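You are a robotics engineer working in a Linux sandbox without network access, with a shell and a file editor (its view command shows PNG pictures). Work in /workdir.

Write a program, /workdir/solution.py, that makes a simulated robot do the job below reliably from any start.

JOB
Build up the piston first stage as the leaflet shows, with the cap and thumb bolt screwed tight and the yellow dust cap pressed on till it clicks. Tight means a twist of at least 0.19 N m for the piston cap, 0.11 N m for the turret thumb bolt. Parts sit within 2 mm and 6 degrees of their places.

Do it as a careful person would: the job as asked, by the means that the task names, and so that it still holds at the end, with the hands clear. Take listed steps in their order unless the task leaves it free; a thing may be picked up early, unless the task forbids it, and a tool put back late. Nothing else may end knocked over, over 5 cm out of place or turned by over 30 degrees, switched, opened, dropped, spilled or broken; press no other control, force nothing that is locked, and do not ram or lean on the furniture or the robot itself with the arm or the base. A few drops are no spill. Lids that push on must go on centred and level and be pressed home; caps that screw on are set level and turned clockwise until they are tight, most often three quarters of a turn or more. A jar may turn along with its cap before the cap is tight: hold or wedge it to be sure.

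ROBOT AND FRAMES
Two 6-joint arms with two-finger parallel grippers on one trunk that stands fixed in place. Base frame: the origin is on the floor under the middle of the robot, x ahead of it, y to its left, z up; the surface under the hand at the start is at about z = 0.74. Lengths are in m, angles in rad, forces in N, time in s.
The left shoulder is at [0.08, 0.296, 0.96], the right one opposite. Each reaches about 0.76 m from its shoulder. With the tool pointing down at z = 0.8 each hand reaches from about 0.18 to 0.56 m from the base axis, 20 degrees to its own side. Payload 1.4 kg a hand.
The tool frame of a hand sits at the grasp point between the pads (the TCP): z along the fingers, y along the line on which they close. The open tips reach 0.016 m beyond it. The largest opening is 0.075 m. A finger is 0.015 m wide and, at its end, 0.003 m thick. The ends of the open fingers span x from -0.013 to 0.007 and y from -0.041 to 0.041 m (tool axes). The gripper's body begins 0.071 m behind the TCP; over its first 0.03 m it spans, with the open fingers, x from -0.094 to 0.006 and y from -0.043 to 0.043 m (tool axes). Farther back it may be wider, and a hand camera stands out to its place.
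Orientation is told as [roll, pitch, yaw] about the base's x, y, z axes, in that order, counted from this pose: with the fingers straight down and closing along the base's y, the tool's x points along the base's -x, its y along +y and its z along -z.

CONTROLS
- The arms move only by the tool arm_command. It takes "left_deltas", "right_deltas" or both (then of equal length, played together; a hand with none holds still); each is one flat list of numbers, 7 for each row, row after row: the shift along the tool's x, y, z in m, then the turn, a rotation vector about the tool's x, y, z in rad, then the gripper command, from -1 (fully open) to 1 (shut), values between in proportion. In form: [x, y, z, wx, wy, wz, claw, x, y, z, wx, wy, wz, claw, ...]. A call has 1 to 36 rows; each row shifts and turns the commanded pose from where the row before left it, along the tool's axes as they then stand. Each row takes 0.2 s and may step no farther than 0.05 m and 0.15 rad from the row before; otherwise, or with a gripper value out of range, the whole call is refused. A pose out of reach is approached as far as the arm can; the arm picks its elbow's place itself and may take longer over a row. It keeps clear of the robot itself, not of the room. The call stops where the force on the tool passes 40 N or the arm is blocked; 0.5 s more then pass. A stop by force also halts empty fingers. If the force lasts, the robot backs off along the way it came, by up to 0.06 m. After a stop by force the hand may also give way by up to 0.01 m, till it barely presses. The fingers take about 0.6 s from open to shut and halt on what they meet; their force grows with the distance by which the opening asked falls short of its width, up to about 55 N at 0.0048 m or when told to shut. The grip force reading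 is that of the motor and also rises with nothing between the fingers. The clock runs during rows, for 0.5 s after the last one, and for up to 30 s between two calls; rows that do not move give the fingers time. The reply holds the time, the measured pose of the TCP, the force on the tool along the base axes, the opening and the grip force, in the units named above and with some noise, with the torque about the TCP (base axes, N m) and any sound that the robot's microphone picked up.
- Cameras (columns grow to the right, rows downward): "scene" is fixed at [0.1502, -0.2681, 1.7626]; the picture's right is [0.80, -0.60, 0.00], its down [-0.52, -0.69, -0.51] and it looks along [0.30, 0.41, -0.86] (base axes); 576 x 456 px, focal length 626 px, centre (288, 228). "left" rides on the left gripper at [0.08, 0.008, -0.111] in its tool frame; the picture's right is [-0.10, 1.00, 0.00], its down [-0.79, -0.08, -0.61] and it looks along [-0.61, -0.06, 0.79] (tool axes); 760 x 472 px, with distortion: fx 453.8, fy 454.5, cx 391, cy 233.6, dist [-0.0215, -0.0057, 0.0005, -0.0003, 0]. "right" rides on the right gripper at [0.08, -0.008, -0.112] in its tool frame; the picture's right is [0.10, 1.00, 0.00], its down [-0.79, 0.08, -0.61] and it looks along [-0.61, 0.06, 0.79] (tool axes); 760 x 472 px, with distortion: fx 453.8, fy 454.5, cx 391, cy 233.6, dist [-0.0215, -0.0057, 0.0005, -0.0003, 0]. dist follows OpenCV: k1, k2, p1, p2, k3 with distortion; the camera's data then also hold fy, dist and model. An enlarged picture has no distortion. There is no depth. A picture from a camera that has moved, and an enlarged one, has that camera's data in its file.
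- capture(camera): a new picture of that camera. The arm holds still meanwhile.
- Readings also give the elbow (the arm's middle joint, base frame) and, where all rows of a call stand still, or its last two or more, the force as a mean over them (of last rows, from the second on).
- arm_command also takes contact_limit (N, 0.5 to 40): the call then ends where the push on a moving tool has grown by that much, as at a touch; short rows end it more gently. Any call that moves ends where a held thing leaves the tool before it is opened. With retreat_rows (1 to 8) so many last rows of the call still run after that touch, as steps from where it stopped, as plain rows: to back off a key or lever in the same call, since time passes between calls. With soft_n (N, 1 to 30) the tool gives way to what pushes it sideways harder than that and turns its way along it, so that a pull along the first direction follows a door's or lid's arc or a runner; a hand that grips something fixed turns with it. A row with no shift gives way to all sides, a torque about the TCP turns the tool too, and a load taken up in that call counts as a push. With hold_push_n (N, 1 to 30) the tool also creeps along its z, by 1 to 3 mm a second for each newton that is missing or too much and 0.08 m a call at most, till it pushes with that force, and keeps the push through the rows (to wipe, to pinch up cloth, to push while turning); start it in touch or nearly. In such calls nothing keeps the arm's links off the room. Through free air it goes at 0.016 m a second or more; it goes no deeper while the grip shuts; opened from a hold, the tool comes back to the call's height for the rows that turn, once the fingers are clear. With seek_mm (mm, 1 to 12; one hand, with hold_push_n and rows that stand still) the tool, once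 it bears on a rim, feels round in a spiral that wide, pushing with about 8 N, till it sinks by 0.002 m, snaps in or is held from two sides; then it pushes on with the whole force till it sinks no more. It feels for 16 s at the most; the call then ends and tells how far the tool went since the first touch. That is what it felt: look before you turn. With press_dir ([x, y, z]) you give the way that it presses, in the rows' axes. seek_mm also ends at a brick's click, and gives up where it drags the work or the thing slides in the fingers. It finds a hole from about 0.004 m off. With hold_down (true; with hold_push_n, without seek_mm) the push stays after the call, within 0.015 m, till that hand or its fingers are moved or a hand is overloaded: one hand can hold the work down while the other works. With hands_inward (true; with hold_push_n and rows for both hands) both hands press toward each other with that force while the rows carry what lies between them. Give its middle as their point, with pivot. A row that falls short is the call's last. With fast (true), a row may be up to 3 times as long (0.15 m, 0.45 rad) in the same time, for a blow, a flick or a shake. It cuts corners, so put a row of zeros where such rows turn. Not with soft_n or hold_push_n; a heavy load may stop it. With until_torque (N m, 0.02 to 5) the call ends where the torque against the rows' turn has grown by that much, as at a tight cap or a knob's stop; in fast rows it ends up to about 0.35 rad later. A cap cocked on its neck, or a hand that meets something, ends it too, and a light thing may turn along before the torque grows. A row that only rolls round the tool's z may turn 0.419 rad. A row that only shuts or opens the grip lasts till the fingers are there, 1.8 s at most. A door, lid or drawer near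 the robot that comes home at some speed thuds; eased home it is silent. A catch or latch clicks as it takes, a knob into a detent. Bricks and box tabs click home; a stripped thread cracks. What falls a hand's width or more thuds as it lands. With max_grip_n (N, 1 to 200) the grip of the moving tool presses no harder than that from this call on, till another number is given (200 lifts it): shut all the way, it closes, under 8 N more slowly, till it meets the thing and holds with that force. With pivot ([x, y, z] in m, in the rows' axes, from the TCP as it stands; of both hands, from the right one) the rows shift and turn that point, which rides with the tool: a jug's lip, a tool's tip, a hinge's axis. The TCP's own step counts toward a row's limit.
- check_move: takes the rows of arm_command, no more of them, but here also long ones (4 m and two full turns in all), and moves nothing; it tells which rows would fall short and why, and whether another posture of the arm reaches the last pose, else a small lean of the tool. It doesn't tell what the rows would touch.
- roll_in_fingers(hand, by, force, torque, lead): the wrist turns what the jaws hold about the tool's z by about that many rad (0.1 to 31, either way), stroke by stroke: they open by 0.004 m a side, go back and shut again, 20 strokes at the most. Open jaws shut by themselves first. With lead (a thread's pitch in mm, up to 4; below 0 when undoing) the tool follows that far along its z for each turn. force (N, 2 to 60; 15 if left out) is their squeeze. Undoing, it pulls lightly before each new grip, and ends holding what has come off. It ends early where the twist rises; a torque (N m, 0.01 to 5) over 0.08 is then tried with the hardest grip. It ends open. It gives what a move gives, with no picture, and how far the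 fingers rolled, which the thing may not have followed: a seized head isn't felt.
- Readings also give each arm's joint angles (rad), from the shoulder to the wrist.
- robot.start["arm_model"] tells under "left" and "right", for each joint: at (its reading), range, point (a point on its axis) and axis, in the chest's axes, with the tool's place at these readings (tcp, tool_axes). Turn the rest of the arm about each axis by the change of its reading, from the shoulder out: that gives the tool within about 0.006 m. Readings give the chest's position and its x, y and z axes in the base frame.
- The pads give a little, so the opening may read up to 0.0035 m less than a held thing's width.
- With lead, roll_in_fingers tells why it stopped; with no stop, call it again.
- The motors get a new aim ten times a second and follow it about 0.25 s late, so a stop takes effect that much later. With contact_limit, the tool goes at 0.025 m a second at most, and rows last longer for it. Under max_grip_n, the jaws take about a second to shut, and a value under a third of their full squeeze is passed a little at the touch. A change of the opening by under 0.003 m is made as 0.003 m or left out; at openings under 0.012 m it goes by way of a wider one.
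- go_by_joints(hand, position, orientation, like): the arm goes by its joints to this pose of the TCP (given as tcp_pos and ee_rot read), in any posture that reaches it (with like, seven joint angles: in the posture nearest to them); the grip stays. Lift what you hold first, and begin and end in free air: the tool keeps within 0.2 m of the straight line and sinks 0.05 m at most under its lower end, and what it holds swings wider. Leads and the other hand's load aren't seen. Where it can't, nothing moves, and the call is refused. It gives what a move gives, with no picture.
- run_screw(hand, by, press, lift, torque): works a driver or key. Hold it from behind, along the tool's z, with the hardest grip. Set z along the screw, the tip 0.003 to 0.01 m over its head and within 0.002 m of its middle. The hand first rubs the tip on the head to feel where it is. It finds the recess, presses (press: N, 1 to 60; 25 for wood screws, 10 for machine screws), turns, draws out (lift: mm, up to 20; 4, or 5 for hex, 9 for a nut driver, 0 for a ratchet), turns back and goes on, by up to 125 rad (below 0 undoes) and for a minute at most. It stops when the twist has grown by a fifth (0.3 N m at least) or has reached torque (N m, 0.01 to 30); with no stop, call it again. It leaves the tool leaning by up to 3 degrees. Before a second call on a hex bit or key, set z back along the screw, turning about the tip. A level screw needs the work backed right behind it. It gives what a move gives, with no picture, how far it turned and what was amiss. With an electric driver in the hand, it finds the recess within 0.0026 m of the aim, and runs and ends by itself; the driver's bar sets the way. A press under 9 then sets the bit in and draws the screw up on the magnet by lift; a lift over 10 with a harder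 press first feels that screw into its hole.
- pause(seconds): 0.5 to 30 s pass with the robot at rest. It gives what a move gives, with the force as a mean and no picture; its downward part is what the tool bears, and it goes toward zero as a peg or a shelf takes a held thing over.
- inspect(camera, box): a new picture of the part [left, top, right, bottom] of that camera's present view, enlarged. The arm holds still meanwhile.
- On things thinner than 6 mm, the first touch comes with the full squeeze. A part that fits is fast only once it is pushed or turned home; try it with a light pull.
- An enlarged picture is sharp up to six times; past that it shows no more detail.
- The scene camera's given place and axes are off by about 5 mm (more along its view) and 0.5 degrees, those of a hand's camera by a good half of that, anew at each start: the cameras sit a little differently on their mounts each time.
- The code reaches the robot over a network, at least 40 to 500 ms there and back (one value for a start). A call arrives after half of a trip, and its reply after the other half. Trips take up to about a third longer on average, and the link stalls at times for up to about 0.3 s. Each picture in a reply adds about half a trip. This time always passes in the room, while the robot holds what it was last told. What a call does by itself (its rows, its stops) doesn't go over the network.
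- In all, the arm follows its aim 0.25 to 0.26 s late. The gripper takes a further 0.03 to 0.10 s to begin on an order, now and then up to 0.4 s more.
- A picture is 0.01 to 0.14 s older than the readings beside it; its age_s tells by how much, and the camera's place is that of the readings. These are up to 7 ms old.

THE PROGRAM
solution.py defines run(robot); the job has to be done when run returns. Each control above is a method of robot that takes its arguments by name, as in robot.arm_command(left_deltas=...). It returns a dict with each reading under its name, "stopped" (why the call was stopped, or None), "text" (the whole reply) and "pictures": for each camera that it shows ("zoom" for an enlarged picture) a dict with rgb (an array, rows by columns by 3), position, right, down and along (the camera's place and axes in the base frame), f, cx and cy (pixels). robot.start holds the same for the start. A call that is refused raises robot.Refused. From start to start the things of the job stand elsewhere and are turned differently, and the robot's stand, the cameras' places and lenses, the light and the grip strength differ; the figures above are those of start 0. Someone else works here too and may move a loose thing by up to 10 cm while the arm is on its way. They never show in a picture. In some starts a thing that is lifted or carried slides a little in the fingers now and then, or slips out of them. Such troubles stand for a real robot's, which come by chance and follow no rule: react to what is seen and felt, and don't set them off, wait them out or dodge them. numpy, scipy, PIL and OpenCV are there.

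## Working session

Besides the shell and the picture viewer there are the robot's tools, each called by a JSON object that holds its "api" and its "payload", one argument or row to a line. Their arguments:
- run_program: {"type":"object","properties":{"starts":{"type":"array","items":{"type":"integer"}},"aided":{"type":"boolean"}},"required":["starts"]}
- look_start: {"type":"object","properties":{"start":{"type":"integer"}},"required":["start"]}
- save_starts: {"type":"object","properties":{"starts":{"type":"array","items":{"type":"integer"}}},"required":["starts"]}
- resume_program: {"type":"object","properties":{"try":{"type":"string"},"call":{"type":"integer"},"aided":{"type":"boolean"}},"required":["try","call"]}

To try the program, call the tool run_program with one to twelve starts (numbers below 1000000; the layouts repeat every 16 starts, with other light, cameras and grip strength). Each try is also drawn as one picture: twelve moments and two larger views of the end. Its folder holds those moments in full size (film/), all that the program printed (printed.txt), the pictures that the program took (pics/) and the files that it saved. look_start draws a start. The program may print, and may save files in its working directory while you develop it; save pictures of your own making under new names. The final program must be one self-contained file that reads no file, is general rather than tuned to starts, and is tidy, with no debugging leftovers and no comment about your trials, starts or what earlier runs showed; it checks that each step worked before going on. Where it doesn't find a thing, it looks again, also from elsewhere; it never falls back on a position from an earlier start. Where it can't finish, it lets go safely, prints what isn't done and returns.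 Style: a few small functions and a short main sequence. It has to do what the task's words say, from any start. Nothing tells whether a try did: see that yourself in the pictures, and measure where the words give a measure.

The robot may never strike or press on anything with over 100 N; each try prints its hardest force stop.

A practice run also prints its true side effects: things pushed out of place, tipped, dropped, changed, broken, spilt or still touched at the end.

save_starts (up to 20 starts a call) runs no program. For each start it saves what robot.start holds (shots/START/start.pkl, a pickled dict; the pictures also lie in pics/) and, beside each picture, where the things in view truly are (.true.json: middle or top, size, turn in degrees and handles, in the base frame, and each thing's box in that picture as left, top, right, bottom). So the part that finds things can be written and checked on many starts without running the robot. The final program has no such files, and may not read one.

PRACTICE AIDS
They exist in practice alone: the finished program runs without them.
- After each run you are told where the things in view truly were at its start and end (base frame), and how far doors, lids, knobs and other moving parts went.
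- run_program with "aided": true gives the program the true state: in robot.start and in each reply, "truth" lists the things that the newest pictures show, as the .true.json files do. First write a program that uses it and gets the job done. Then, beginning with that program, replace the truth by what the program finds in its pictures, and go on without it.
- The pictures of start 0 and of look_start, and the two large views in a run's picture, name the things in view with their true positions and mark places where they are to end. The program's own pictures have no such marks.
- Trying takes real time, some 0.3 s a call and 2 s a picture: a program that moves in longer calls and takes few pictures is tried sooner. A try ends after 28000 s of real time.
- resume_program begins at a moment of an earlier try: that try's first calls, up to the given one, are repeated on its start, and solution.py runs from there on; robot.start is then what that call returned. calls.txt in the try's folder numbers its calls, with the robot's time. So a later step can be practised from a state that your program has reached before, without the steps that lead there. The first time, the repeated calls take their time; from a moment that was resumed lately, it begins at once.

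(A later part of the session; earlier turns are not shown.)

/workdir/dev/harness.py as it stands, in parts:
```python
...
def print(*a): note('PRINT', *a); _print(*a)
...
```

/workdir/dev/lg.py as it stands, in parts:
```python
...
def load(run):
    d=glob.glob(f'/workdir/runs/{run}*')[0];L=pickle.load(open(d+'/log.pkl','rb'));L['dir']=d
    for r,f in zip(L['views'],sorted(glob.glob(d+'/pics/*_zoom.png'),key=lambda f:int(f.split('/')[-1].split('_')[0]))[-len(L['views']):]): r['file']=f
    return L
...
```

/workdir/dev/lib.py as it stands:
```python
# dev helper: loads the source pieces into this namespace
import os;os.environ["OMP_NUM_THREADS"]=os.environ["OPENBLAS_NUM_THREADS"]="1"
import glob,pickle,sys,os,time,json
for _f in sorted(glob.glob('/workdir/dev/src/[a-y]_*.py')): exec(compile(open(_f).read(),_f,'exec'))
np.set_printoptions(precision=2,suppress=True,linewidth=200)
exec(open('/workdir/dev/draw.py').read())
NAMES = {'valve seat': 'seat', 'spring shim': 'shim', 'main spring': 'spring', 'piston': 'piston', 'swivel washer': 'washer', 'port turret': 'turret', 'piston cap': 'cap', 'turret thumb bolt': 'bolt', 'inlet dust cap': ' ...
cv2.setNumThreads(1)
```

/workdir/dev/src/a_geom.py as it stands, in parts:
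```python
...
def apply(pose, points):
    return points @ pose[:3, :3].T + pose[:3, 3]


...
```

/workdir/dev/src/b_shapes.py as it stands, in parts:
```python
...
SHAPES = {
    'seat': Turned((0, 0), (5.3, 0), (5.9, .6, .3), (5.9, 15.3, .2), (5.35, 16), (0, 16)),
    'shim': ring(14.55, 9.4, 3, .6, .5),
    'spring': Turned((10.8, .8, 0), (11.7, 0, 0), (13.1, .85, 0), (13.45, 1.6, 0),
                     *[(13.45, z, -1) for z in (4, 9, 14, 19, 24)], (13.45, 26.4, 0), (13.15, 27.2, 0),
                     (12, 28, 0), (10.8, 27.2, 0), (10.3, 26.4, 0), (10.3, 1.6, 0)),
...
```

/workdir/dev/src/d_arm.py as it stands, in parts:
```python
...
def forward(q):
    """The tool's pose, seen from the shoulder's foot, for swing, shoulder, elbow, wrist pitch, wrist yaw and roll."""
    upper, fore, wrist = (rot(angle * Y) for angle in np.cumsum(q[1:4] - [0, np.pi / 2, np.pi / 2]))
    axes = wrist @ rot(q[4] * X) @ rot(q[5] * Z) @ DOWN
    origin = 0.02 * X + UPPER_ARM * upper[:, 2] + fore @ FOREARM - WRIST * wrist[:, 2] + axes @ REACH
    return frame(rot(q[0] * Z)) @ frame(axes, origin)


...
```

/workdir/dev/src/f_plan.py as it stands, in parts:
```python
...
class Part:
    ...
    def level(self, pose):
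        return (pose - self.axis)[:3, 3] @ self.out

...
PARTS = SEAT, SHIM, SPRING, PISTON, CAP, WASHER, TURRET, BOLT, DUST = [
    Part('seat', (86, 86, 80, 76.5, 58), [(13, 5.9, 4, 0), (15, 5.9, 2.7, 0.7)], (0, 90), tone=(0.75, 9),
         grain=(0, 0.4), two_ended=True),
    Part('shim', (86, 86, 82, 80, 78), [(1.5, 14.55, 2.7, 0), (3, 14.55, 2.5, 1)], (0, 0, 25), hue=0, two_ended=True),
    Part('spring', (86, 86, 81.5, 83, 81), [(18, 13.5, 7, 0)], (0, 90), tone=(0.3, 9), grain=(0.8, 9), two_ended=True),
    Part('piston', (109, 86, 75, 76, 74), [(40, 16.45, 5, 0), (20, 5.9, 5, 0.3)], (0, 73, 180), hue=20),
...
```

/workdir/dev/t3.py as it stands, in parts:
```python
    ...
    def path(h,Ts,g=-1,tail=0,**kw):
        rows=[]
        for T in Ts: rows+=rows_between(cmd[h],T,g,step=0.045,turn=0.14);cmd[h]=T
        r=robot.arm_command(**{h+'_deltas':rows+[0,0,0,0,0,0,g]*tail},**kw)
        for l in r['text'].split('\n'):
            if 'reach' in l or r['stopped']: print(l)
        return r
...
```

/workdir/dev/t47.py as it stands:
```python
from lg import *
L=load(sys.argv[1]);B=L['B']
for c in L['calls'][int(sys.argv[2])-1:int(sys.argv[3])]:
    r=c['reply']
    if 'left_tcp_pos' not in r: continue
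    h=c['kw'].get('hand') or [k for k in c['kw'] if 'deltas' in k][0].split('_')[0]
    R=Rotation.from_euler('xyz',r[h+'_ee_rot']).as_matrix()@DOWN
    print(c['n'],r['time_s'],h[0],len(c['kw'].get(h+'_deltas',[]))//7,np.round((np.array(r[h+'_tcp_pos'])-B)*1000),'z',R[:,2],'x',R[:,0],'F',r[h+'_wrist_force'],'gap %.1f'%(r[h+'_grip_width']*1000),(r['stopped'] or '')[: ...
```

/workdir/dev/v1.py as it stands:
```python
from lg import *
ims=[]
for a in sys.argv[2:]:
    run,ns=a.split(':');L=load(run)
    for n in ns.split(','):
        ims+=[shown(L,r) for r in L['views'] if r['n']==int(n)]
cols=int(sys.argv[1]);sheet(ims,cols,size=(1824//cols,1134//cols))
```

```bash
cd /workdir/dev && cp -r src src_ctx9 && python3 t47.py 021_start69 255 270; echo; grep -n "" ../runs/021_start69/log.txt | sed -n '/\[25[0-9] /,/\[28[0-9] /p' | cut -c1-220 | head -40; python3 t47.py 021_start68 278 303
```

```text
255 376.8 l 1 [ -9.  -0. 113.] z [ 0.83 -0.04 -0.55] x [-0.55  0.   -0.83] F [-0.4, -0.6, -0.1] gap 41.0 
258 378.8 l 1 [ -6.  -4. 117.] z [ 0.84 -0.05 -0.54] x [-0.54 -0.01 -0.84] F [0.0, -0.9, 0.5] gap 60.0 
259 380.1 l 4 [  3. -11. 167.] z [ 0.87 -0.07 -0.48] x [-0.49 -0.05 -0.87] F [0.9, 0.6, -1.2] gap 60.0 
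261 385.4 r 19 [-163. -470.  280.] z [ 0.18 -0.09 -0.98] x [-0.88  0.43 -0.2 ] F [0.6, -0.7, -2.4] gap 75.0 
262 386.1 r 0 [-163. -470.  279.] z [ 0.18 -0.08 -0.98] x [-0.88  0.43 -0.2 ] F [-0.6, 0.5, 0.2] gap 75.0 
263 386.9 l 1 [  4. -12. 168.] z [ 0.87 -0.08 -0.48] x [-0.49 -0.05 -0.87] F [0.9, 0.2, -1.2] gap 55.0 
264 392.6 l 25 [ 17.  -3. 162.] z [ 0.15  0.05 -0.99] x [-0.68 -0.72 -0.14] F [-0.2, -0.6, 1.3] gap 55.0 
266 394.9 l 6 [ 19.  -6. 147.] z [ 0.18  0.03 -0.98] x [-0.68 -0.71 -0.15] F [0.7, 0.7, 14.0] gap 55.0 
268 397.1 l 6 [ 18.  -4. 147.] z [ 0.17  0.04 -0.98] x [-0.69 -0.71 -0.15] F [0.4, 0.6, 13.9] gap 55.0 
269 398.9 l 6 [ 17.  -4. 146.] z [ 0.17  0.04 -0.98] x [-0.69 -0.71 -0.15] F [-0.9, 1.4, 18.3] gap 54.8 
270 400.7 l 6 [ 17.  -4. 145.] z [ 0.16  0.04 -0.99] x [-0.69 -0.71 -0.14] F [1.1, 0.7, 23.3] gap 54.8 

123:[250 370s] watch xyz [  0.47  -0.35 120.39] tilt [-0.39  0.05] load [29.92  0.14 30.52] -57 sc [0.67] err [ 0.2 -0.3  0.4]
124:[251 372s]   creep [-0.   -0.   -7.39] went [-1.02  0.41 -6.91]
125:[253 372s] watch xyz [ -0.23   0.29 114.04] tilt [-0.38 -0.03] load [29.71  0.1  30.79] -57 sc [0.69] err [0.5 0.3 0. ]
126:[255 377s]   creep [ -0.    -0.   -39.04] went [  0.12  -0.34 -40.56]
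127:[257 377s] watch xyz [-0.28 -0.06 74.2 ] tilt [-0.48  0.06] load [29.39  0.02 31.13] -57 sc [0.67] err [ 0.4 -0.   0.2]
128:[260 380s] seen_at_place cap right 71.92 sc 0.55 true [-0.  0. 72.]
129:[265 393s] sight 0.47 [-0.43 -1.   -0.48] yaws [-90.0] [-167.0] [54.0]
130:[267 395s] sight 0.47 [0.32 0.24 1.3 ] yaws [-90.0] [-167.0] [54.0]
131:[273 406s]   settle 6 [15.06 -4.59 34.87]
132:[273 406s] turn_home cap left lean 8 stroke 165 level 71.9
133:[276 411s] TROUBLE the fingers missed the cap
134:[276 411s]   hold 22 gap 13.8 off [ 4.   5.7 29.4] twists [0.02] F [-0.4, 4.5, 28.1]
135:[280 419s] seen_at_place cap left 72.58 sc 0.58 true [-0.  0. 72.]
279 457.9 l 21 [-161.  432.  286.] z [ 0.2   0.11 -0.97] x [-0.87 -0.43 -0.23] F [0.7, -0.2, -1.2] gap 50.1 
280 458.7 l 0 [-161.  432.  283.] z [ 0.19  0.1  -0.98] x [-0.88 -0.43 -0.22] F [-0.3, 0.1, 0.3] gap 50.1 
281 460.0 r 1 [  9.   6. 165.] z [ 0.89  0.03 -0.46] x [-0.46  0.06 -0.88] F [0.2, -0.5, 0.2] gap 55.2 
282 467.8 r 35 [ 12.  10. 166.] z [-0.01  0.17 -0.99] x [ 0.49 -0.86 -0.15] F [-3.1, -2.9, -1.5] gap 55.2 
284 470.3 r 6 [ 13.  10. 148.] z [ 0.02  0.19 -0.98] x [ 0.48 -0.86 -0.16] F [1.2, 2.2, 14.7] gap 55.2 
286 472.8 r 6 [ 13.   9. 148.] z [ 0.02  0.18 -0.98] x [ 0.49 -0.86 -0.15] F [0.7, 2.7, 14.4] gap 55.2 
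287 474.6 r 6 [ 13.   9. 147.] z [ 0.01  0.18 -0.98] x [ 0.49 -0.86 -0.15] F [-1.0, 1.4, 16.6] gap 55.2 
288 476.5 r 6 [ 13.   9. 146.] z [ 0.02  0.18 -0.98] x [ 0.49 -0.86 -0.15] F [-2.7, 1.0, 19.1] gap 54.9 
289 478.3 r 6 [ 12.   9. 146.] z [ 0.01  0.17 -0.98] x [ 0.49 -0.86 -0.15] F [-1.4, 0.9, 23.8] gap 54.9 
290 480.1 r 6 [ 11.   9. 144.] z [ 0.    0.17 -0.99] x [ 0.49 -0.86 -0.15] F [-0.6, 3.3, 26.1] gap 54.9 
291 482.0 r 6 [ 11.   8. 144.] z [ 0.01  0.17 -0.99] x [ 0.49 -0.86 -0.15] F [-0.6, 3.2, 26.8] gap 54.9 
292 482.8 r 1 [ 11.   8. 143.] z [ 0.01  0.17 -0.99] x [ 0.49 -0.86 -0.15] F [-1.6, 1.0, 26.6] gap 54.9 
293 483.9 r 2 [ 10.   9. 144.] z [ 0.01  0.17 -0.98] x [ 0.49 -0.86 -0.15] F [-1.4, 1.4, 27.4] gap 54.9 
294 487.0 r 1 [ -4.   0. 141.] z [-0.05  0.14 -0.99] x [ 0.47 -0.87 -0.15] F [-3.8, -0.4, 25.7] gap 16.0 
295 488.2 r 1 [ 13.  10. 144.] z [ 0.01  0.18 -0.98] x [ 0.49 -0.86 -0.15] F [-2.5, 0.9, 25.7] gap 59.4 
296 489.9 r 5 [ 16.  11. 148.] z [-0.01  0.18 -0.98] x [ 0.48 -0.86 -0.16] F [-2.2, -2.0, 4.2] gap 59.6 
297 494.7 r 20 [-99. -57. 148.] z [ 0.27  0.2  -0.94] x [-0.79 -0.51 -0.33] F [-1.6, 0.2, 0.6] gap 59.6 
299 496.4 r 1 [-99. -57. 147.] z [ 0.27  0.19 -0.94] x [-0.79 -0.51 -0.33] F [-1.3, 0.2, 1.1] gap 54.6 
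300 502.6 r 28 [-11.  -8. 148.] z [-0.11  0.11 -0.99] x [ 0.47 -0.87 -0.15] F [-0.3, 0.0, 3.2] gap 54.6 stopped in row 28 (right hand): the forc
301 503.4 r 0 [-11.  -8. 148.] z [-0.11  0.11 -0.99] x [ 0.47 -0.87 -0.15] F [-0.7, 0.1, 1.7] gap 54.6 
302 504.5 r 1 [-11.  -8. 148.] z [-0.11  0.11 -0.99] x [ 0.47 -0.87 -0.15] F [-1.1, 0.0, 1.7] gap 54.6 
303 505.6 r 2 [-10.  -8. 146.] z [-0.11  0.1  -0.99] x [ 0.46 -0.88 -0.14] F [-5.2, -1.9, 10.7] gap 54.3 
```

```bash
cd /workdir/dev && cat > t48.py <<'EOF'
from lg import *
for run,a,b in (('021_start69',225,300),('021_start68',255,315),('021_start77',200,330)):
    L=load(run);print(run)
    for r in L['views']:
        if a<=r['n']<=b and r['q'] is not None:
            print(r['n'],r['eye'][0],'q',r['q'],'aim-q',np.round((r['aim']-r['q'])*1000), 'hand',np.round(r['hands'][r['eye']=='right'][1][:3,3]*1000,1))
EOF
python3 t48.py | cut -c1-170 | awk '{print}' | head -130
```

```text
021_start69
231 r q [0.22 0.06 2.11 0.47 0.81 0.91] aim-q [ 5. 10.  3. -6.  9. 10.] hand [ -47.2 -199.9  181. ]
232 l q [-0.74  0.17  2.22 -0.13  0.58  0.45] aim-q [ -3.   5.   2. -36.   2.  -6.] hand [-10.6   0.9 157. ]
239 r q [0.22 0.06 2.11 0.47 0.81 0.91] aim-q [ 5. 10.  3. -6.  9. 10.] hand [ -47.2 -199.9  181. ]
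240 l q [-0.74  0.18  2.21 -0.1   0.57  0.45] aim-q [ -2.  -3.  -0. -46.   2.  -6.] hand [-10.2   0.8 156.4]
244 r q [0.22 0.06 2.11 0.47 0.81 0.91] aim-q [ 5. 10.  3. -6.  9. 10.] hand [ -47.2 -199.9  181. ]
245 l q [-0.74  0.17  2.22 -0.12  0.58  0.44] aim-q [ -1.  -2.  -2. -47.  -1.  -9.] hand [ -9.7   0.4 159.2]
249 r q [0.22 0.06 2.11 0.47 0.81 0.91] aim-q [ 5. 10.  3. -6.  9. 10.] hand [ -47.2 -199.9  181. ]
250 l q [-0.73  0.17  2.2  -0.08  0.56  0.45] aim-q [ -4.  -3.   3. -53.   6. -10.] hand [ -7.9   0.3 162.2]
252 r q [0.22 0.06 2.11 0.47 0.81 0.91] aim-q [ 5. 10.  3. -6.  9. 10.] hand [ -47.2 -199.9  181. ]
253 l q [-0.74  0.18  2.21 -0.1   0.56  0.45] aim-q [ -2.   0.   2. -58.   4. -10.] hand [-10.    0.6 155.4]
256 r q [0.22 0.06 2.11 0.47 0.81 0.91] aim-q [ 5. 10.  3. -6.  9. 10.] hand [ -47.2 -199.9  181. ]
257 l q [-0.74  0.28  2.28 -0.28  0.56  0.45] aim-q [ -2.   1.   0. -54.   4. -10.] hand [ -9.9   0.4 115.2]
260 r q [0.22 0.06 2.11 0.47 0.81 0.91] aim-q [ 5. 10.  3. -6.  9. 10.] hand [ -47.2 -199.9  181. ]
265 l q [-0.49  0.67  1.17  1.19  0.12  1.3 ] aim-q [  3.  22. -14.  -2.  -8.   4.] hand [ 17.1  -4.2 161.2]
267 l q [-0.49  0.66  1.26  1.08  0.11  1.28] aim-q [ -3.  63.  40. -34.  -4.   0.] hand [ 19.7  -7.1 146.3]
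280 l q [-0.57  0.13  2.02  0.66 -0.02  0.02] aim-q [ -1.   7.  13. -18. -12.  -6.] hand [-94.9  50.  146.5]
283 l q [-0.5   0.76  1.23  1.19  0.11  1.31] aim-q [  4.  19. -11.  -5.   7.   2.] hand [ -5.1   3.2 110. ]
285 l q [-0.5   0.75  1.33  1.07  0.09  1.3 ] aim-q [  1.  23.  28. -21.   5.  -7.] hand [-6.1  1.1 89.3]
021_start68
260 l q [-0.06  0.3   1.78  0.9  -0.92 -1.42] aim-q [ -6.   9.   6. -12.  -5.  -1.] hand [-11.4 200.2 186.9]
261 r q [ 0.82  0.28  2.09 -0.09 -0.67 -0.5 ] aim-q [ -4.   1.  -2. -41. -25.  -5.] hand [ -2.1  -2.3 157.9]
266 l q [-0.06  0.3   1.78  0.9  -0.92 -1.42] aim-q [ -6.   9.   6. -12.  -5.  -1.] hand [-11.4 200.2 186.9]
267 r q [ 0.82  0.28  2.07 -0.07 -0.66 -0.5 ] aim-q [ -3.  -4.  -1. -38. -25.  -9.] hand [ -1.3  -0.9 160.1]
270 l q [-0.06  0.3   1.78  0.9  -0.92 -1.42] aim-q [ -6.   9.   6. -12.  -5.  -1.] hand [-11.4 200.2 186.9]
271 r q [ 0.82  0.3   2.09 -0.1  -0.66 -0.5 ] aim-q [ -3.  -0.  -1. -42. -24.  -8.] hand [ -1.9  -1.2 152. ]
274 l q [-0.06  0.3   1.78  0.9  -0.92 -1.42] aim-q [ -6.   9.   6. -12.  -5.  -1.] hand [-11.4 200.2 186.9]
275 r q [ 0.82  0.39  2.15 -0.25 -0.66 -0.51] aim-q [ -5.   4.  -2. -42. -24.  -3.] hand [ -2.5  -0.9 114. ]
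278 l q [-0.06  0.3   1.78  0.9  -0.92 -1.42] aim-q [ -6.   9.   6. -12.  -5.  -1.] hand [-11.4 200.2 186.9]
283 r q [0.67 0.78 0.98 1.29 0.14 1.41] aim-q [-6. 17.  1. -7.  4.  7.] hand [ 12.   11.2 163.4]
285 r q [0.67 0.74 1.12 1.15 0.14 1.39] aim-q [ -5.  64.  33. -26.   5.   0.] hand [ 13.3  11.8 145.8]
298 r q [ 0.66  0.18  1.95  0.67 -0.01 -0.08] aim-q [ -6.  12.   7. -10.  -6.  -2.] hand [-98.4 -56.5 147.4]
304 r q [0.67 0.79 1.04 1.34 0.15 1.38] aim-q [  1.  84.  13. -60.  -7.   8.] hand [ -9.8  -6.  144.9]
306 r q [0.68 0.75 1.13 1.26 0.12 1.39] aim-q [ -11.  143.   77. -128.   20.   28.] hand [-11.6  -6.7 140.2]
021_start77
203 r q [ 0.2  -0.34  2.5   0.23  0.7   0.66] aim-q [ 4. -9.  8. -6.  9. 10.] hand [-101.3 -178.8  178.5]
204 l q [-0.65  0.7   1.09  1.08  0.02  0.09] aim-q [  6. -21.  -1.  -7.   7.   3.] hand [ -2.3   1.8 171.2]
209 r q [ 0.2  -0.34  2.5   0.23  0.7   0.66] aim-q [ 4. -9.  8. -6.  9. 10.] hand [-101.3 -178.8  178.5]
210 l q [-0.64  0.71  1.2   0.97  0.02  0.09] aim-q [ -4.  18.  -5.  -4. -13. -12.] hand [ -0.2   1.1 139.8]
212 r q [ 0.2  -0.34  2.5   0.23  0.7   0.66] aim-q [ 4. -9.  8. -6.  9. 10.] hand [-101.3 -178.8  178.5]
213 l q [-0.65  0.72  1.19  0.97  0.01  0.09] aim-q [ -4.   9.   4. -10. -12. -10.] hand [ -0.2   0.5 137.2]
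216 r q [ 0.2  -0.34  2.5   0.23  0.7   0.66] aim-q [ 4. -9.  8. -6.  9. 10.] hand [-101.3 -178.8  178.5]
217 l q [-0.65  0.72  1.22  0.93  0.01  0.09] aim-q [ -3.  11.   3. -10. -12. -10.] hand [ -0.3   0.2 128.4]
219 r q [ 0.2  -0.34  2.5   0.23  0.7   0.66] aim-q [ 4. -9.  8. -6.  9. 10.] hand [-101.3 -178.8  178.5]
220 l q [-0.65  0.73  1.23  0.92  0.01  0.09] aim-q [ -4.   9.   8. -14. -12. -10.] hand [ -0.    0.1 124.1]
223 r q [ 0.2  -0.34  2.5   0.23  0.7   0.66] aim-q [ 4. -9.  8. -6.  9. 10.] hand [-101.3 -178.8  178.5]
228 l q [ 0.3   0.53  2.04  0.71 -0.52  1.22] aim-q [ 1. 14.  4. -8. -7.  5.] hand [-55.2 251.2  66.3]
230 l q [ 0.31  0.6   2.08  0.61 -0.52  1.21] aim-q [-7. 15. -2. -1. -7. -8.] hand [-61.1 253.6  39.2]
239 r q [ 0.53 -0.42  2.33  0.46  0.28  0.29] aim-q [  3. -11.  12. -13.  13.  11.] hand [-127.  -145.   220.3]
240 l q [-0.51  0.2   2.14 -0.13 -0.46 -0.32] aim-q [ -1.   3.  -9. -37. -13. -10.] hand [ -6.9   8.2 169.7]
247 r q [ 0.53 -0.42  2.33  0.46  0.28  0.29] aim-q [  3. -11.  12. -13.  13.  11.] hand [-127.  -145.   220.3]
248 l q [-0.51  0.22  2.16 -0.24 -0.47 -0.31] aim-q [ -3.   9.  -6. -24. -18.  -7.] hand [ -2.4   1.9 168.3]
255 r q [ 0.53 -0.42  2.33  0.46  0.28  0.29] aim-q [  3. -11.  12. -13.  13.  11.] hand [-127.  -145.   220.3]
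256 l q [-0.52  0.22  2.15 -0.22 -0.46 -0.31] aim-q [ -3.   1.  -9. -32. -18. -11.] hand [ -2.4   0.4 167.6]
262 r q [ 0.53 -0.42  2.33  0.46  0.28  0.29] aim-q [  3. -11.  12. -13.  13.  11.] hand [-127.  -145.   220.3]
263 l q [-0.52  0.21  2.16 -0.22 -0.46 -0.32] aim-q [ -2.   0. -10. -38. -22.  -7.] hand [ -1.9   1.3 169.5]
266 r q [ 0.53 -0.42  2.33  0.46  0.28  0.29] aim-q [  3. -11.  12. -13.  13.  11.] hand [-127.  -145.   220.3]
267 l q [-0.52  0.23  2.17 -0.25 -0.46 -0.32] aim-q [ -3.   2.  -3. -51. -20.  -6.] hand [ -1.4   1.1 161.4]
270 r q [ 0.53 -0.42  2.33  0.46  0.28  0.29] aim-q [  3. -11.  12. -13.  13.  11.] hand [-127.  -145.   220.3]
271 l q [-0.52  0.33  2.23 -0.41 -0.46 -0.32] aim-q [ -1.   1.  -1. -52. -21.  -4.] hand [ -1.8   0.7 122.2]
274 r q [ 0.53 -0.42  2.33  0.46  0.28  0.29] aim-q [  3. -11.  12. -13.  13.  11.] hand [-127.  -145.   220.3]
279 l q [-0.65  0.77  1.    1.24  0.24  1.4 ] aim-q [ -1.  26. -15.  -2.   5.   0.] hand [ 12.8  -9.7 164.5]
281 l q [-0.64  0.75  1.1   1.14  0.24  1.39] aim-q [  4.  60.  40. -40.   4.  -8.] hand [ 15.4  -9.2 146.9]
294 l q [-0.68  0.21  1.92  0.64 -0.01 -0.01] aim-q [ -2.  16.  -1.   1. -15.  -6.] hand [-89.9  57.2 147.8]
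297 l q [-0.64  0.8   1.02  1.32  0.24  1.4 ] aim-q [  6.  79.  20. -68.   7.   5.] hand [ -4.7   7.3 145.2]
299 l q [-0.64  0.76  1.11  1.24  0.24  1.38] aim-q [   2.  141.   81. -133.    7.    6.] hand [ -7.5   7.5 140.9]
312 l q [-0.68  0.21  1.93  0.61 -0.    0.01] aim-q [ -1. -18.   8.  -8. -12.  -7.] hand [-86.4  52.2 146.9]
315 l q [-0.64  0.86  1.08  1.2   0.25  1.41] aim-q [  4.  22. -17.   4.   2.   3.] hand [  4.    1.8 106.6]
317 l q [-0.64  0.83  1.18  1.08  0.24  1.4 ] aim-q [  3.  32.  25. -18.  -7.  -5.] hand [ 2.3 -0.4 89.5]
```

```bash
cd /workdir/dev && cat > t49.py <<'EOF'
from lg import *
K=np.array([80,80,80,10,10,10.])
data={}
for d in sorted(glob.glob('/workdir/runs/021_*')):
    L=load(os.path.basename(d))
    for r in L['views']:
        if r['q'] is None: continue
        hand=r['hands'][r['eye']=='right'][1]
        for f in r['fits'][-4:]:
            n=f['things'][0][0]
            if n in SHAPES and n not in('body',) and not f.get('final') and r['span']==0.14 and norm((f['things'][0][1]-hand)[:3,3])<0.08 and r['hands'][r['eye']=='right'][0]<0.046:
                P=[p for p in PARTS if p.name==n][0]
                if P.level(f['things'][0][1])<P.entry+0.001: break
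                c=apply(inv(hand)@f['things'][0][1],P.bulk)
                q=r['q'];J=np.array([(apply(forward(q+1e-4*e),c)[2]-apply(forward(q),c)[2])/1e-4 for e in np.eye(6)])
                data.setdefault(n,[]).append((J*9.81/K,r['aim']-q,int(d[-2:]),r['n']));break
for n,v in data.items():
    A=np.array([x[0] for x in v]);b=np.array([x[1] for x in v])
    fr=np.array([0,5,3,-9,0,0])*1e-3
    m=(A[:,1:5]*(b-fr)[:,1:5]).sum()/(A[:,1:5]**2).sum()
    print(n,len(v),'mass %.3f'%m,'before',np.round((b-fr).mean(0)*1000),np.round((b-fr).std(0)*1000),'after',np.round((b-fr-m*A).mean(0)*1000),np.round((b-fr-m*A).std(0)*1000))
EOF
python3 t49.py; for s in 64 65 66 67 68 69 70 72 74 76 77 78; do echo -n "$s: "; grep -c "settle" ../runs/021_start$s/log.txt; done; grep -h "settle" ../runs/021_start*/log.txt | awk '{print $4}' | sort | uniq -c
```

```text
seat 34 mass -0.045 before [-3.  8.  3. -0. -6. -5.] [2. 7. 8. 8. 8. 6.] after [-3.  6.  1. -3. -6. -5.] [2. 7. 8. 8. 8. 6.]
shim 34 mass -0.087 before [-3.  8.  3.  2. -6. -5.] [ 1. 10.  6.  4.  8.  5.] after [-3.  3. -0.  1. -5. -5.] [ 1. 10.  6.  5.  9.  5.]
spring 37 mass -0.003 before [-4.  6.  0.  0. -6. -5.] [1. 9. 6. 6. 8. 7.] after [-4.  6.  0.  0. -6. -5.] [1. 9. 6. 6. 8. 7.]
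piston 35 mass 0.035 before [-2. -3.  2. -4. -5. -5.] [ 3. 16.  9. 17.  8.  6.] after [-2. -2.  3. -2. -5. -5.] [ 3. 16.  9. 17.  8.  6.]
cap 20 mass 0.229 before [ -3.  -4.  -5. -12.   2.  -6.] [ 2.  9.  7. 23. 33.  2.] after [-3.  7.  3.  2. -5. -6.] [ 2.  8.  7.  7. 10.  2.]
washer 46 mass -0.006 before [ -1.  -2.   2.   1. -10.  -7.] [ 3. 16.  9.  6.  7.  5.] after [ -1.  -2.   1.   1. -10.  -7.] [ 3. 16.  9.  6.  7.  5.]
turret 30 mass 0.222 before [ -2. -19.   2.  -7.  -9.  -6.] [ 3. 18.  9.  7.  6.  6.] after [-2. -8. 10.  0. -9. -6.] [ 3. 17.  9.  8.  6.  6.]
bolt 33 mass 0.041 before [-2. -5.  3. -1. -6. -6.] [ 4. 14.  9.  7.  5.  5.] after [-2. -3.  5.  1. -6. -6.] [ 4. 14.  9.  7.  5.  5.]
dust 27 mass -0.036 before [-0.  8. -9. 10. -1.  4.] [ 4.  7. 10. 20. 11.  8.] after [ -0.   6. -11.   6.  -2.   4.] [ 4.  7. 10. 20. 12.  8.]
64: 45
65: 48
66: 45
67: 0
68: 42
69: 50
70: 42
72: 47
74: 44
76: 51
77: 47
78: 42
    169 1
     90 2
    112 3
     61 4
     27 5
     44 6
```

```bash
cd /workdir && grep -n "PRINT\|  !\|TROUBLE" runs/021_start*/log.txt | cut -c1-230 | sed 's#runs/021_start##; s#/log.txt##' | grep -v "heard: snap" | head -80
```

```text
65:94:[167 284s] PRINT trying again: the piston is not where it was
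66:88:[178 325s] PRINT trying again: the piston lies at another angle
67:69:[90 136s] PRINT trying again: the cap is not where it was
67:99:[145 259s] PRINT trying again: the cap is not where it was
67:128:[199 380s] PRINT trying again: the cap is not where it was
67:231:[327 628s] PRINT the cap is nowhere to be seen; not done: seat, shim, spring, piston, cap, washer, turret, bolt, dust
68:149:[294 487s] TROUBLE the fingers missed the cap
68:154:[300 503s]   ! stopped in row 28 (right hand): the force on the tool passed its limit at 40 N (the readings are from after the stop); the commanded pose is now the measured one
68:155:[301 503s] PRINT trying again: stopped in row 28 (right hand): the force on the tool passed its limit at 40 N (the readings are from after the stop); the commanded pose is now the measured one
68:160:[315 524s] TROUBLE the fingers missed the cap
68:208:[455 784s]   ! heard: thud stopped in row 5 (right hand): the held thing left the tool; the commanded pose is now the measured one
68:209:[456 785s] PRINT trying again: stopped in row 5 (right hand): the held thing left the tool; the commanded pose is now the measured one
69:133:[276 411s] TROUBLE the fingers missed the cap
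70:163:[246 403s] PRINT trying again: the cap lies at another angle
70:166:[249 409s] PRINT trying again: the cap lies at another angle
72:59:[98 159s] PRINT trying again: the seat is not seen in the fingers
74:47:[69 157s] PRINT trying again: the cap has slipped out
74:48:[71 168s]   ! stopped in row 4 (left hand): the held thing left the tool; the commanded pose is now the measured one
74:49:[72 169s] PRINT trying again: stopped in row 4 (left hand): the held thing left the tool; the commanded pose is now the measured one
74:188:[386 872s] PRINT trying again: the turret is not where it was
74:254:[572 1302s]   ! stopped in row 25 (right hand): the held thing left the tool; the commanded pose is now the measured one
74:255:[573 1303s] PRINT trying again: stopped in row 25 (right hand): the held thing left the tool; the commanded pose is now the measured one
76:40:[61 114s]   ! heard: thud stopped in row 6 (right hand): the held thing left the tool; the commanded pose is now the measured one
76:41:[62 115s] PRINT trying again: stopped in row 6 (right hand): the held thing left the tool; the commanded pose is now the measured one
77:151:[290 483s] TROUBLE the fingers missed the cap
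77:160:[308 520s] TROUBLE the fingers missed the cap
78:110:[197 355s]   ! heard: thud stopped in row 7 (right hand): the held thing left the tool; the commanded pose is now the measured one
78:111:[198 356s] PRINT trying again: stopped in row 7 (right hand): the held thing left the tool; the commanded pose is now the measured one
78:119:[210 378s] PRINT trying again: the piston is not where it was
78:129:[225 410s]   ! stopped in row 5 (right hand): the held thing left the tool; the commanded pose is now the measured one
78:130:[226 410s] PRINT trying again: stopped in row 5 (right hand): the held thing left the tool; the commanded pose is now the measured one
78:138:[238 434s] PRINT trying again: the piston is not where it was
78:307:[690 1299s] PRINT trying again: the dust is not where it was
78:318:[704 1335s]   ! stopped in row 6 (left hand): the force on the tool passed its limit at 40 N (the readings are from after the stop); the commanded pose is now the measured one
78:319:[705 1336s] PRINT trying again: stopped in row 6 (left hand): the force on the tool passed its limit at 40 N (the readings are from after the stop); the commanded pose is now the measured one
78:330:[724 1380s] PRINT trying again: the right camera does not see the body
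78:331:[724 1380s] PRINT trying again: no free way for the left arm
78:332:[724 1380s] PRINT trying again: no free way for the left arm
78:333:[724 1380s] PRINT trying again: no free way for the left arm
78:334:[724 1380s] PRINT trying again: no free way for the left arm
78:335:[724 1380s] PRINT trying again: no free way for the left arm
78:336:[724 1380s] PRINT trying again: no free way for the left arm
78:337:[724 1380s] PRINT trying again: no free way for the left arm
78:338:[724 1380s] PRINT trying again: no free way for the left arm
78:339:[724 1380s] PRINT trying again: no free way for the left arm
78:340:[724 1380s] PRINT trying again: no free way for the left arm
78:341:[724 1380s] PRINT the dust could not be mounted; not done: dust
78:342:[724 1380s] PRINT trying again: no free way for the left arm
78:343:[724 1380s] PRINT trying again: no free way for the left arm
78:344:[724 1380s] PRINT trying again: no free way for the left arm
```

```bash
cd /workdir && f() { sed -n "$2" runs/021_start$1/log.txt | cut -c1-200; echo; }; f 74 36,66p; f 74 244,275p; f 76 33,62p; f 68 198,225p
```

```text
[52 103s]   recognise turret 0.54 [-138. -214.   11.] [ 0. -0.  1.] err [-2.9 -2.   0.5]
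[52 103s] survey missing []
[52 103s] CHECKPOINT setup
[52 103s] plan cap left lean -60 w 43 cost 1.72 (array([ -45., -220.,    0.]), array([0., 0., 1.]))
[57 124s]   recognise cap 0.50 [-111.  276.   19.] [ 0.63  0.77 -0.01] err [-8.   0.3 -2.4]
[58 128s]   settle 1 [ 1.63  0.11 -0.34]
[59 128s]   recognise cap 0.55 [-113.  276.   19.] [ 0.63  0.77 -0.02] err [-9.6 -0.4 -2.2]
[61 134s]   settle 2 [-0.78  0.01  0.61]
[62 136s]   creep [  2.96  -2.41 -14.25] went [  3.31  -1.79 -14.81]
[64 140s] pick gap 36.90 of 42.80
[69 157s]   settle 4 [-1.08  3.66 -4.91]
[69 157s] PRINT trying again: the cap has slipped out
[71 168s]   ! stopped in row 4 (left hand): the held thing left the tool; the commanded pose is now the measured one
[72 169s] PRINT trying again: stopped in row 4 (left hand): the held thing left the tool; the commanded pose is now the measured one
[74 173s] put_away left
[75 178s] station left [0.   0.24 0.  ] ['cap']
[77 178s]   recognise cap 0.43 [-34. 244.  18.] [ 0.75  0.66 -0.  ] err [-3.2  1.4 -2.9]
[77 178s] survey missing []
[77 178s] plan cap left lean -90 w 43 cost 1.76 (array([-55.  , 281.  ,  21.55]), array([-0., -1.,  0.]))
[80 191s]   recognise cap 0.54 [-36. 243.  17.] [ 0.75  0.66 -0.  ] err [-4.8  0.1 -3.7]
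[83 200s]   settle 3 [ 1.65 -0.62 -1.29]
[84 200s]   recognise cap 0.58 [-37. 242.  18.] [ 0.75  0.66 -0.01] err [-5.5 -0.7 -3.1]
[85 204s]   settle 1 [ 0.47 -0.71 -0.64]
[87 207s]   creep [ -0.01   0.01 -13.36] went [  0.6   -0.32 -14.82]
[89 211s] pick gap 41.10 of 42.80
[91 220s]   settle 1 [-1.69 -1.69 -3.64]
[92 221s]   creep [-0.   -0.   -8.36] went [ 0.49 -0.23 -8.62]
[94 225s] set_down cap
[94 225s] plan seat right lean 23 w 12 cost 0.88 None
[99 238s]   recognise seat 0.55 [-175.   28.    1.] [ 0. -0.  1.] err [-2.3 -0.8  4.3]
[101 244s]   settle 2 [-0.82 -0.74 -1.05]

[560 1270s] seen_at_place bolt right 138.49 sc 0.62 true [  0.    0.  138.5]
[560 1270s] stands_proud bolt 0.19 yaws [-90.0]
[560 1270s] screw bolt True
[560 1270s] CHECKPOINT bolt
[560 1270s] plan dust right lean -52 w 28 cost 3.64 (array([ -55. , -200. ,   14.2]), array([-0., -1.,  0.]))
[563 1278s]   recognise dust 0.54 [  33. -186.    7.] [-0.01 -0.01  1.  ] err [ 0.2  0.4 -3.3]
[567 1288s]   settle 4 [-1.34 -0.39 -1.4 ]
[568 1288s]   recognise dust 0.45 [  33. -186.    7.] [-0.01 -0.01  1.  ] err [ 0.3 -0.  -3. ]
[569 1291s]   creep [ -0.01   0.01 -12.26] went [  0.62   0.09 -11.4 ]
[571 1296s] pick gap 27.90 of 28.40
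[572 1302s]   ! stopped in row 25 (right hand): the held thing left the tool; the commanded pose is now the measured one
[573 1303s] PRINT trying again: stopped in row 25 (right hand): the held thing left the tool; the commanded pose is now the measured one
[575 1307s] put_away right
[576 1311s] station left [0.   0.24 0.  ] ['dust']
[578 1316s] station right [ 0.   -0.24  0.  ] ['dust']
[580 1316s]   recognise dust 0.58 [ -52. -193.    8.] [0. 0. 1.] err [-2.9 -1.1 -2. ]
[580 1316s] survey missing []
[580 1316s] plan dust right lean -52 w 28 cost 3.65 (array([ -55. , -200. ,   14.2]), array([-0., -1.,  0.]))
[585 1331s]   recognise dust 0.51 [ -51. -191.    7.] [ 0.   -0.01  1.  ] err [-2.3  1.2 -3.4]
[586 1335s]   settle 1 [-0.75 -1.16  1.43]
[587 1335s]   recognise dust 0.44 [ -51. -191.    8.] [ 0.   -0.02  1.  ] err [-2.4  0.6 -2.4]
[588 1338s]   creep [ -0.01   0.   -14.5 ] went [  0.52  -0.12 -13.87]
[590 1343s] pick gap 27.90 of 28.40
[594 1358s]   settle 3 [ 2.24 -1.61  1.26]
[595 1360s]   creep [ -0.    -0.   -13.26] went [  0.08   0.11 -12.73]
[597 1363s] set_down dust
[597 1363s] plan dust right lean -82 w 28 cost 1.27 None
[600 1368s]   recognise dust 0.48 [ -47. -211.   12.] [-0.02 -1.    0.01] err [-1.8  1.  -3.2]
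[603 1376s]   settle 3 [-0.54  1.31  0.67]
[604 1376s]   recognise dust 0.44 [ -47. -212.   12.] [-0.02 -1.    0.01] err [-1.8 -0.4 -3.2]
[605 1380s]   settle 1 [0.13 0.   0.34]
[606 1382s]   creep [  0.13  -0.   -14.34] went [ -0.08   0.69 -14.64]

[47 82s] plan seat right lean -0 w 12 cost 0.20 None
[52 96s]   recognise seat 0.68 [ -60. -221.    8.] [-0.  0.  1.] err [-4.  -0.2  0.2]
[55 103s]   settle 3 [-1.64 -0.12 -0.96]
[56 103s]   recognise seat 0.66 [ -60. -222.    7.] [-0.  0.  1.] err [-3.9 -1.5 -0.7]
[57 106s]   settle 1 [-0.82 -0.34 -0.1 ]
[58 107s]   creep [ -0.    0.  -13.9] went [ -0.22  -0.29 -13.88]
[60 111s] pick gap 10.80 of 11.80
[61 114s]   ! heard: thud stopped in row 6 (right hand): the held thing left the tool; the commanded pose is now the measured one
[62 115s] PRINT trying again: stopped in row 6 (right hand): the held thing left the tool; the commanded pose is now the measured one
[64 118s] put_away right
[65 121s] station left [0.   0.24 0.  ] ['seat']
[67 121s]   recognise seat 0.13 [ 89. 262.   9.] [-0.93  0.36 -0.  ] err [149.6 490.6   2.5]
[68 121s]   recognise seat -0.55 [-241.  171.   -3.] [ 0.54  0.84 -0.  ] err [-180.3  400.4   -8.9]
[69 125s] station right [ 0.   -0.24  0.  ] ['seat']
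[71 125s]   recognise seat 0.57 [ -63. -230.    4.] [ 0.9   0.43 -0.  ] err [-2.2 -0.8 -2.2]
[71 125s] survey missing []
[71 125s] plan seat right lean 90 w 12 cost 5.79 (array([ -55. , -202. ,    5.9]), array([-0., -1.,  0.]))
[76 138s]   recognise seat 0.65 [ -64. -229.    4.] [-0.9  -0.44  0.01] err [-3.3  0.2 -1.6]
[77 141s]   settle 1 [-0.19 -0.04  0.18]
[78 141s]   recognise seat 0.56 [ -64. -230.    5.] [-0.91 -0.42  0.01] err [-3.4 -1.2 -1.3]
[79 144s]   creep [  0.    -0.   -13.85] went [ -0.42   0.19 -14.28]
[81 147s] pick gap 10.80 of 11.80
[83 153s]   settle 1 [-0.19 -0.01 -1.03]
[84 155s]   creep [ -0.    -0.   -10.97] went [ -1.19  -0.6  -10.98]
[86 158s] set_down seat
[86 158s] plan seat right lean -82 w 12 cost 2.35 None
[89 163s]   recognise seat 0.64 [ -56. -209.    5.] [ 0.03  1.   -0.01] err [-3.4  0.2 -0.8]
[90 166s]   settle 1 [-0.87 -0.35 -0.85]
[91 166s]   recognise seat 0.60 [ -56. -210.    5.] [ 0.03  1.   -0.01] err [-2.5 -1.3 -0.8]
[92 169s]   settle 1 [-0.54 -0.7  -0.56]

[439 755s] watch xyz [  0.39  -0.6  131.6 ] tilt [0.04 0.13] load [ 1.86 -0.02 13.74] -13 sc [0.55] err [-0.6 -0.6  0.1]
[442 759s] seen_at_place washer left 124.88 sc 0.41 true [  1.    0.  124.5]
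[442 759s] CHECKPOINT washer
[442 759s] plan turret right lean 38 w 38 cost 0.26 None
[447 769s]   recognise turret 0.48 [-179.  -32.    8.] [-0.44 -0.    0.9 ] err [-3.9  1.5  1.4]
[448 773s]   settle 1 [-0.73 -0.37 -1.12]
[449 773s]   recognise turret 0.59 [-178.  -33.    8.] [-0.44  0.    0.9 ] err [-2.8 -0.2  1. ]
[451 777s]   settle 2 [ 0.52 -0.58  1.19]
[452 779s]   creep [  0.    -0.08 -15.19] went [ -0.74  -0.24 -15.78]
[454 782s] pick gap 36.70 of 37.80
[455 784s]   ! heard: thud stopped in row 5 (right hand): the held thing left the tool; the commanded pose is now the measured one
[456 785s] PRINT trying again: stopped in row 5 (right hand): the held thing left the tool; the commanded pose is now the measured one
[458 788s] put_away right
[461 796s] station left [0.   0.24 0.  ] ['turret']
[463 796s]   recognise turret 0.49 [-165.  -25.   12.] [ 0. -0.  1.] err [-6.8  2.   1.2]
[463 796s] survey missing []
[463 796s] plan turret right lean -15 w 38 cost 0.23 None
[468 809s]   recognise turret 0.63 [-159.  -26.   12.] [ 0. -0.  1.] err [-1.3  1.2  1.1]
[469 812s]   settle 1 [-1.47 -0.4  -1.15]
[470 812s]   recognise turret 0.65 [-158.  -28.   12.] [-0.  0.  1.] err [ 0.3 -0.7  0.6]
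[471 815s]   settle 1 [-0.26 -0.62 -1.41]
[473 817s]   creep [ -0.03  -0.01 -12.59] went [  0.27   0.17 -13.49]
[475 820s] pick gap 37.20 of 37.80
[479 830s] watch xyz [  0.09  -0.   161.09] tilt [0.62 0.93] load [ 2.64 -0.04 20.46] 11 sc [0.58 0.58] err [-0.8  0.2  0.1]
[482 837s]   settle 3 [ 0.09 -0.47 -0.59]
[484 837s] watch xyz [  0.18  -0.51 152.55] tilt [0.1  0.12] load [ 2.56 -0.03 20.46] 11 sc [0.58] err [-0.8 -0.5  0.5]
[486 840s]   creep [-0.   -0.   -8.25] went [-0.42 -0.12 -8.77]
[488 840s] watch xyz [ -0.31  -0.63 144.1 ] tilt [ 0.01 -0.03] load [ 2.5  -0.03 20.57] 11 sc [0.57] err [-1.3 -0.6  0.1]
```

```bash
cd /workdir/dev && python3 t47.py 021_start74 57 74; python3 - <<'EOF'
from lg import *
L=load('021_start74')
for c in L['calls'][60:73]:
    r=c['reply']
    print(c['n'],r.get('left_finger_force'),[ (t['name'],np.round((np.array(t['centre'])-L['B'])*1000,1),t['yaw'],t.get('tilt')) for t in r.get('truth',[]) or [] if 'piston cap' in t['name']])
print(L['truth0']['piston cap'], L['B'])
EOF
python3 v1.py 2 021_start74:57,59,77,80; tail -5 ../runs/021_start74/printed.txt; ls ../runs/021_start74
```

```text
58 127.9 l 6 [-101.  286.   38.] z [-0.12 -0.55 -0.83] x [-0.64 -0.59  0.49] F [-1.3, 0.6, 1.4] gap 60.0 
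60 131.6 l 6 [-101.  285.   38.] z [-0.12 -0.56 -0.82] x [-0.64 -0.59  0.49] F [-2.4, -0.5, 1.1] gap 60.0 
61 133.8 l 6 [-105.  285.   39.] z [-0.12 -0.56 -0.82] x [-0.64 -0.59  0.5 ] F [-2.4, 0.3, 2.0] gap 60.0 
62 135.8 l 5 [-101.  283.   25.] z [-0.12 -0.56 -0.82] x [-0.64 -0.59  0.5 ] F [-0.9, -0.4, 0.8] gap 60.0 
63 137.7 l 1 [-99. 282.  25.] z [-0.12 -0.56 -0.82] x [-0.64 -0.59  0.5 ] F [-1.7, 1.9, 1.3] gap 41.1 
64 140.3 l 5 [-97. 283.  64.] z [-0.11 -0.55 -0.83] x [-0.65 -0.59  0.48] F [0.2, -0.1, -3.3] gap 36.9 
65 147.5 l 30 [ -58. -208.   66.] z [ 0.19 -0.81 -0.55] x [-0.16  0.53 -0.83] F [-0.3, 0.6, 0.1] gap 36.3 
66 149.7 l 6 [ -54. -215.   65.] z [ 0.2  -0.84 -0.51] x [-0.14  0.49 -0.86] F [-0.5, 1.0, 1.1] gap 36.3 
67 152.2 l 7 [ -52. -217.   64.] z [ 0.2  -0.84 -0.5 ] x [-0.15  0.48 -0.86] F [-1.1, 4.5, 2.3] gap 36.3 
68 154.6 l 7 [ -52. -217.   65.] z [ 0.2  -0.84 -0.5 ] x [-0.14  0.48 -0.86] F [-1.4, 2.0, 0.9] gap 36.3 
69 157.1 l 7 [ -51. -218.   65.] z [ 0.21 -0.84 -0.5 ] x [-0.14  0.48 -0.87] F [0.4, 1.1, 1.6] gap 36.3 
70 165.7 l 36 [-39. 247.  52.] z [-0.31 -0.37 -0.88] x [-0.62 -0.62  0.48] F [-1.3, 0.1, -0.4] gap 36.3 
71 168.1 l 6 [-31. 246.  61.] z [-0.3  -0.4  -0.87] x [-0.6  -0.62  0.5 ] F [1.8, -0.6, 0.1] gap 0.0 stopped in row 4 (left hand): the held t
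72 169.3 l 0 [-31. 246.  61.] z [-0.3  -0.4  -0.87] x [-0.6  -0.63  0.5 ] F [-0.3, -0.5, -0.2] gap 0.0 
73 171.0 l 1 [-31. 246.  61.] z [-0.3  -0.4  -0.87] x [-0.6  -0.63  0.5 ] F [0.4, 0.3, 0.2] gap 60.0 
74 172.8 l 4 [-22. 245.  91.] z [-0.27 -0.4  -0.87] x [-0.62 -0.62  0.48] F [-0.5, -0.6, -0.3] gap 60.0 
61 0.1 [('piston cap', array([-103.,  276.,   21.]), -40.0, 90)]
62 0.1 [('piston cap', array([-103.,  276.,   21.]), -40.0, 90)]
63 44.0 [('piston cap', array([-103.,  276.,   21.]), 162.0, 90)]
64 39.3 [('piston cap', array([-93., 275.,  35.]), -87.0, 72)]
65 36.4 [('piston cap', array([ -48., -228.,   42.]), 134.0, 2)]
66 35.7 [('piston cap', array([ -42., -234.,   42.]), 135.0, 2)]
67 36.1 [('piston cap', array([ -41., -237.,   42.]), 135.0, 2)]
68 35.7 [('piston cap', array([ -41., -237.,   42.]), 135.0, 2)]
69 36.1 [('piston cap', array([ -40., -238.,   42.]), 135.0, 2)]
70 35.9 [('piston cap', array([-43., 242.,  23.]), -49.0, 88)]
71 27.7 [('piston cap', array([-31., 243.,  21.]), -48.0, 90)]
72 26.9 [('piston cap', array([-31., 243.,  21.]), -48.0, 90)]
73 0.0 [('piston cap', array([-31., 243.,  21.]), -48.0, 90)]
{'name': 'piston cap', 'centre': [0.277, 0.196, 0.772], 'size': [0.043, 0.043, 0.082], 'yaw': -40.0, 'tilt': 90, 'foot_top_z': [0.751, 0.794]} [ 0.38 -0.08  0.75]
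trying again: the cap has slipped out
trying again: stopped in row 4 (left hand): the held thing left the tool; the commanded pose is now the measured one
trying again: the turret is not where it was
trying again: stopped in row 25 (right hand): the held thing left the tool; the commanded pose is now the measured one
calls.txt
ck_bolt.pkl
ck_cap.pkl
ck_dust.pkl
ck_piston.pkl
ck_seat.pkl
ck_setup.pkl
ck_shim.pkl
ck_spring.pkl
ck_turret.pkl
ck_washer.pkl
film
film.png
log.pkl
log.txt
pics
printed.txt
solution.py
```

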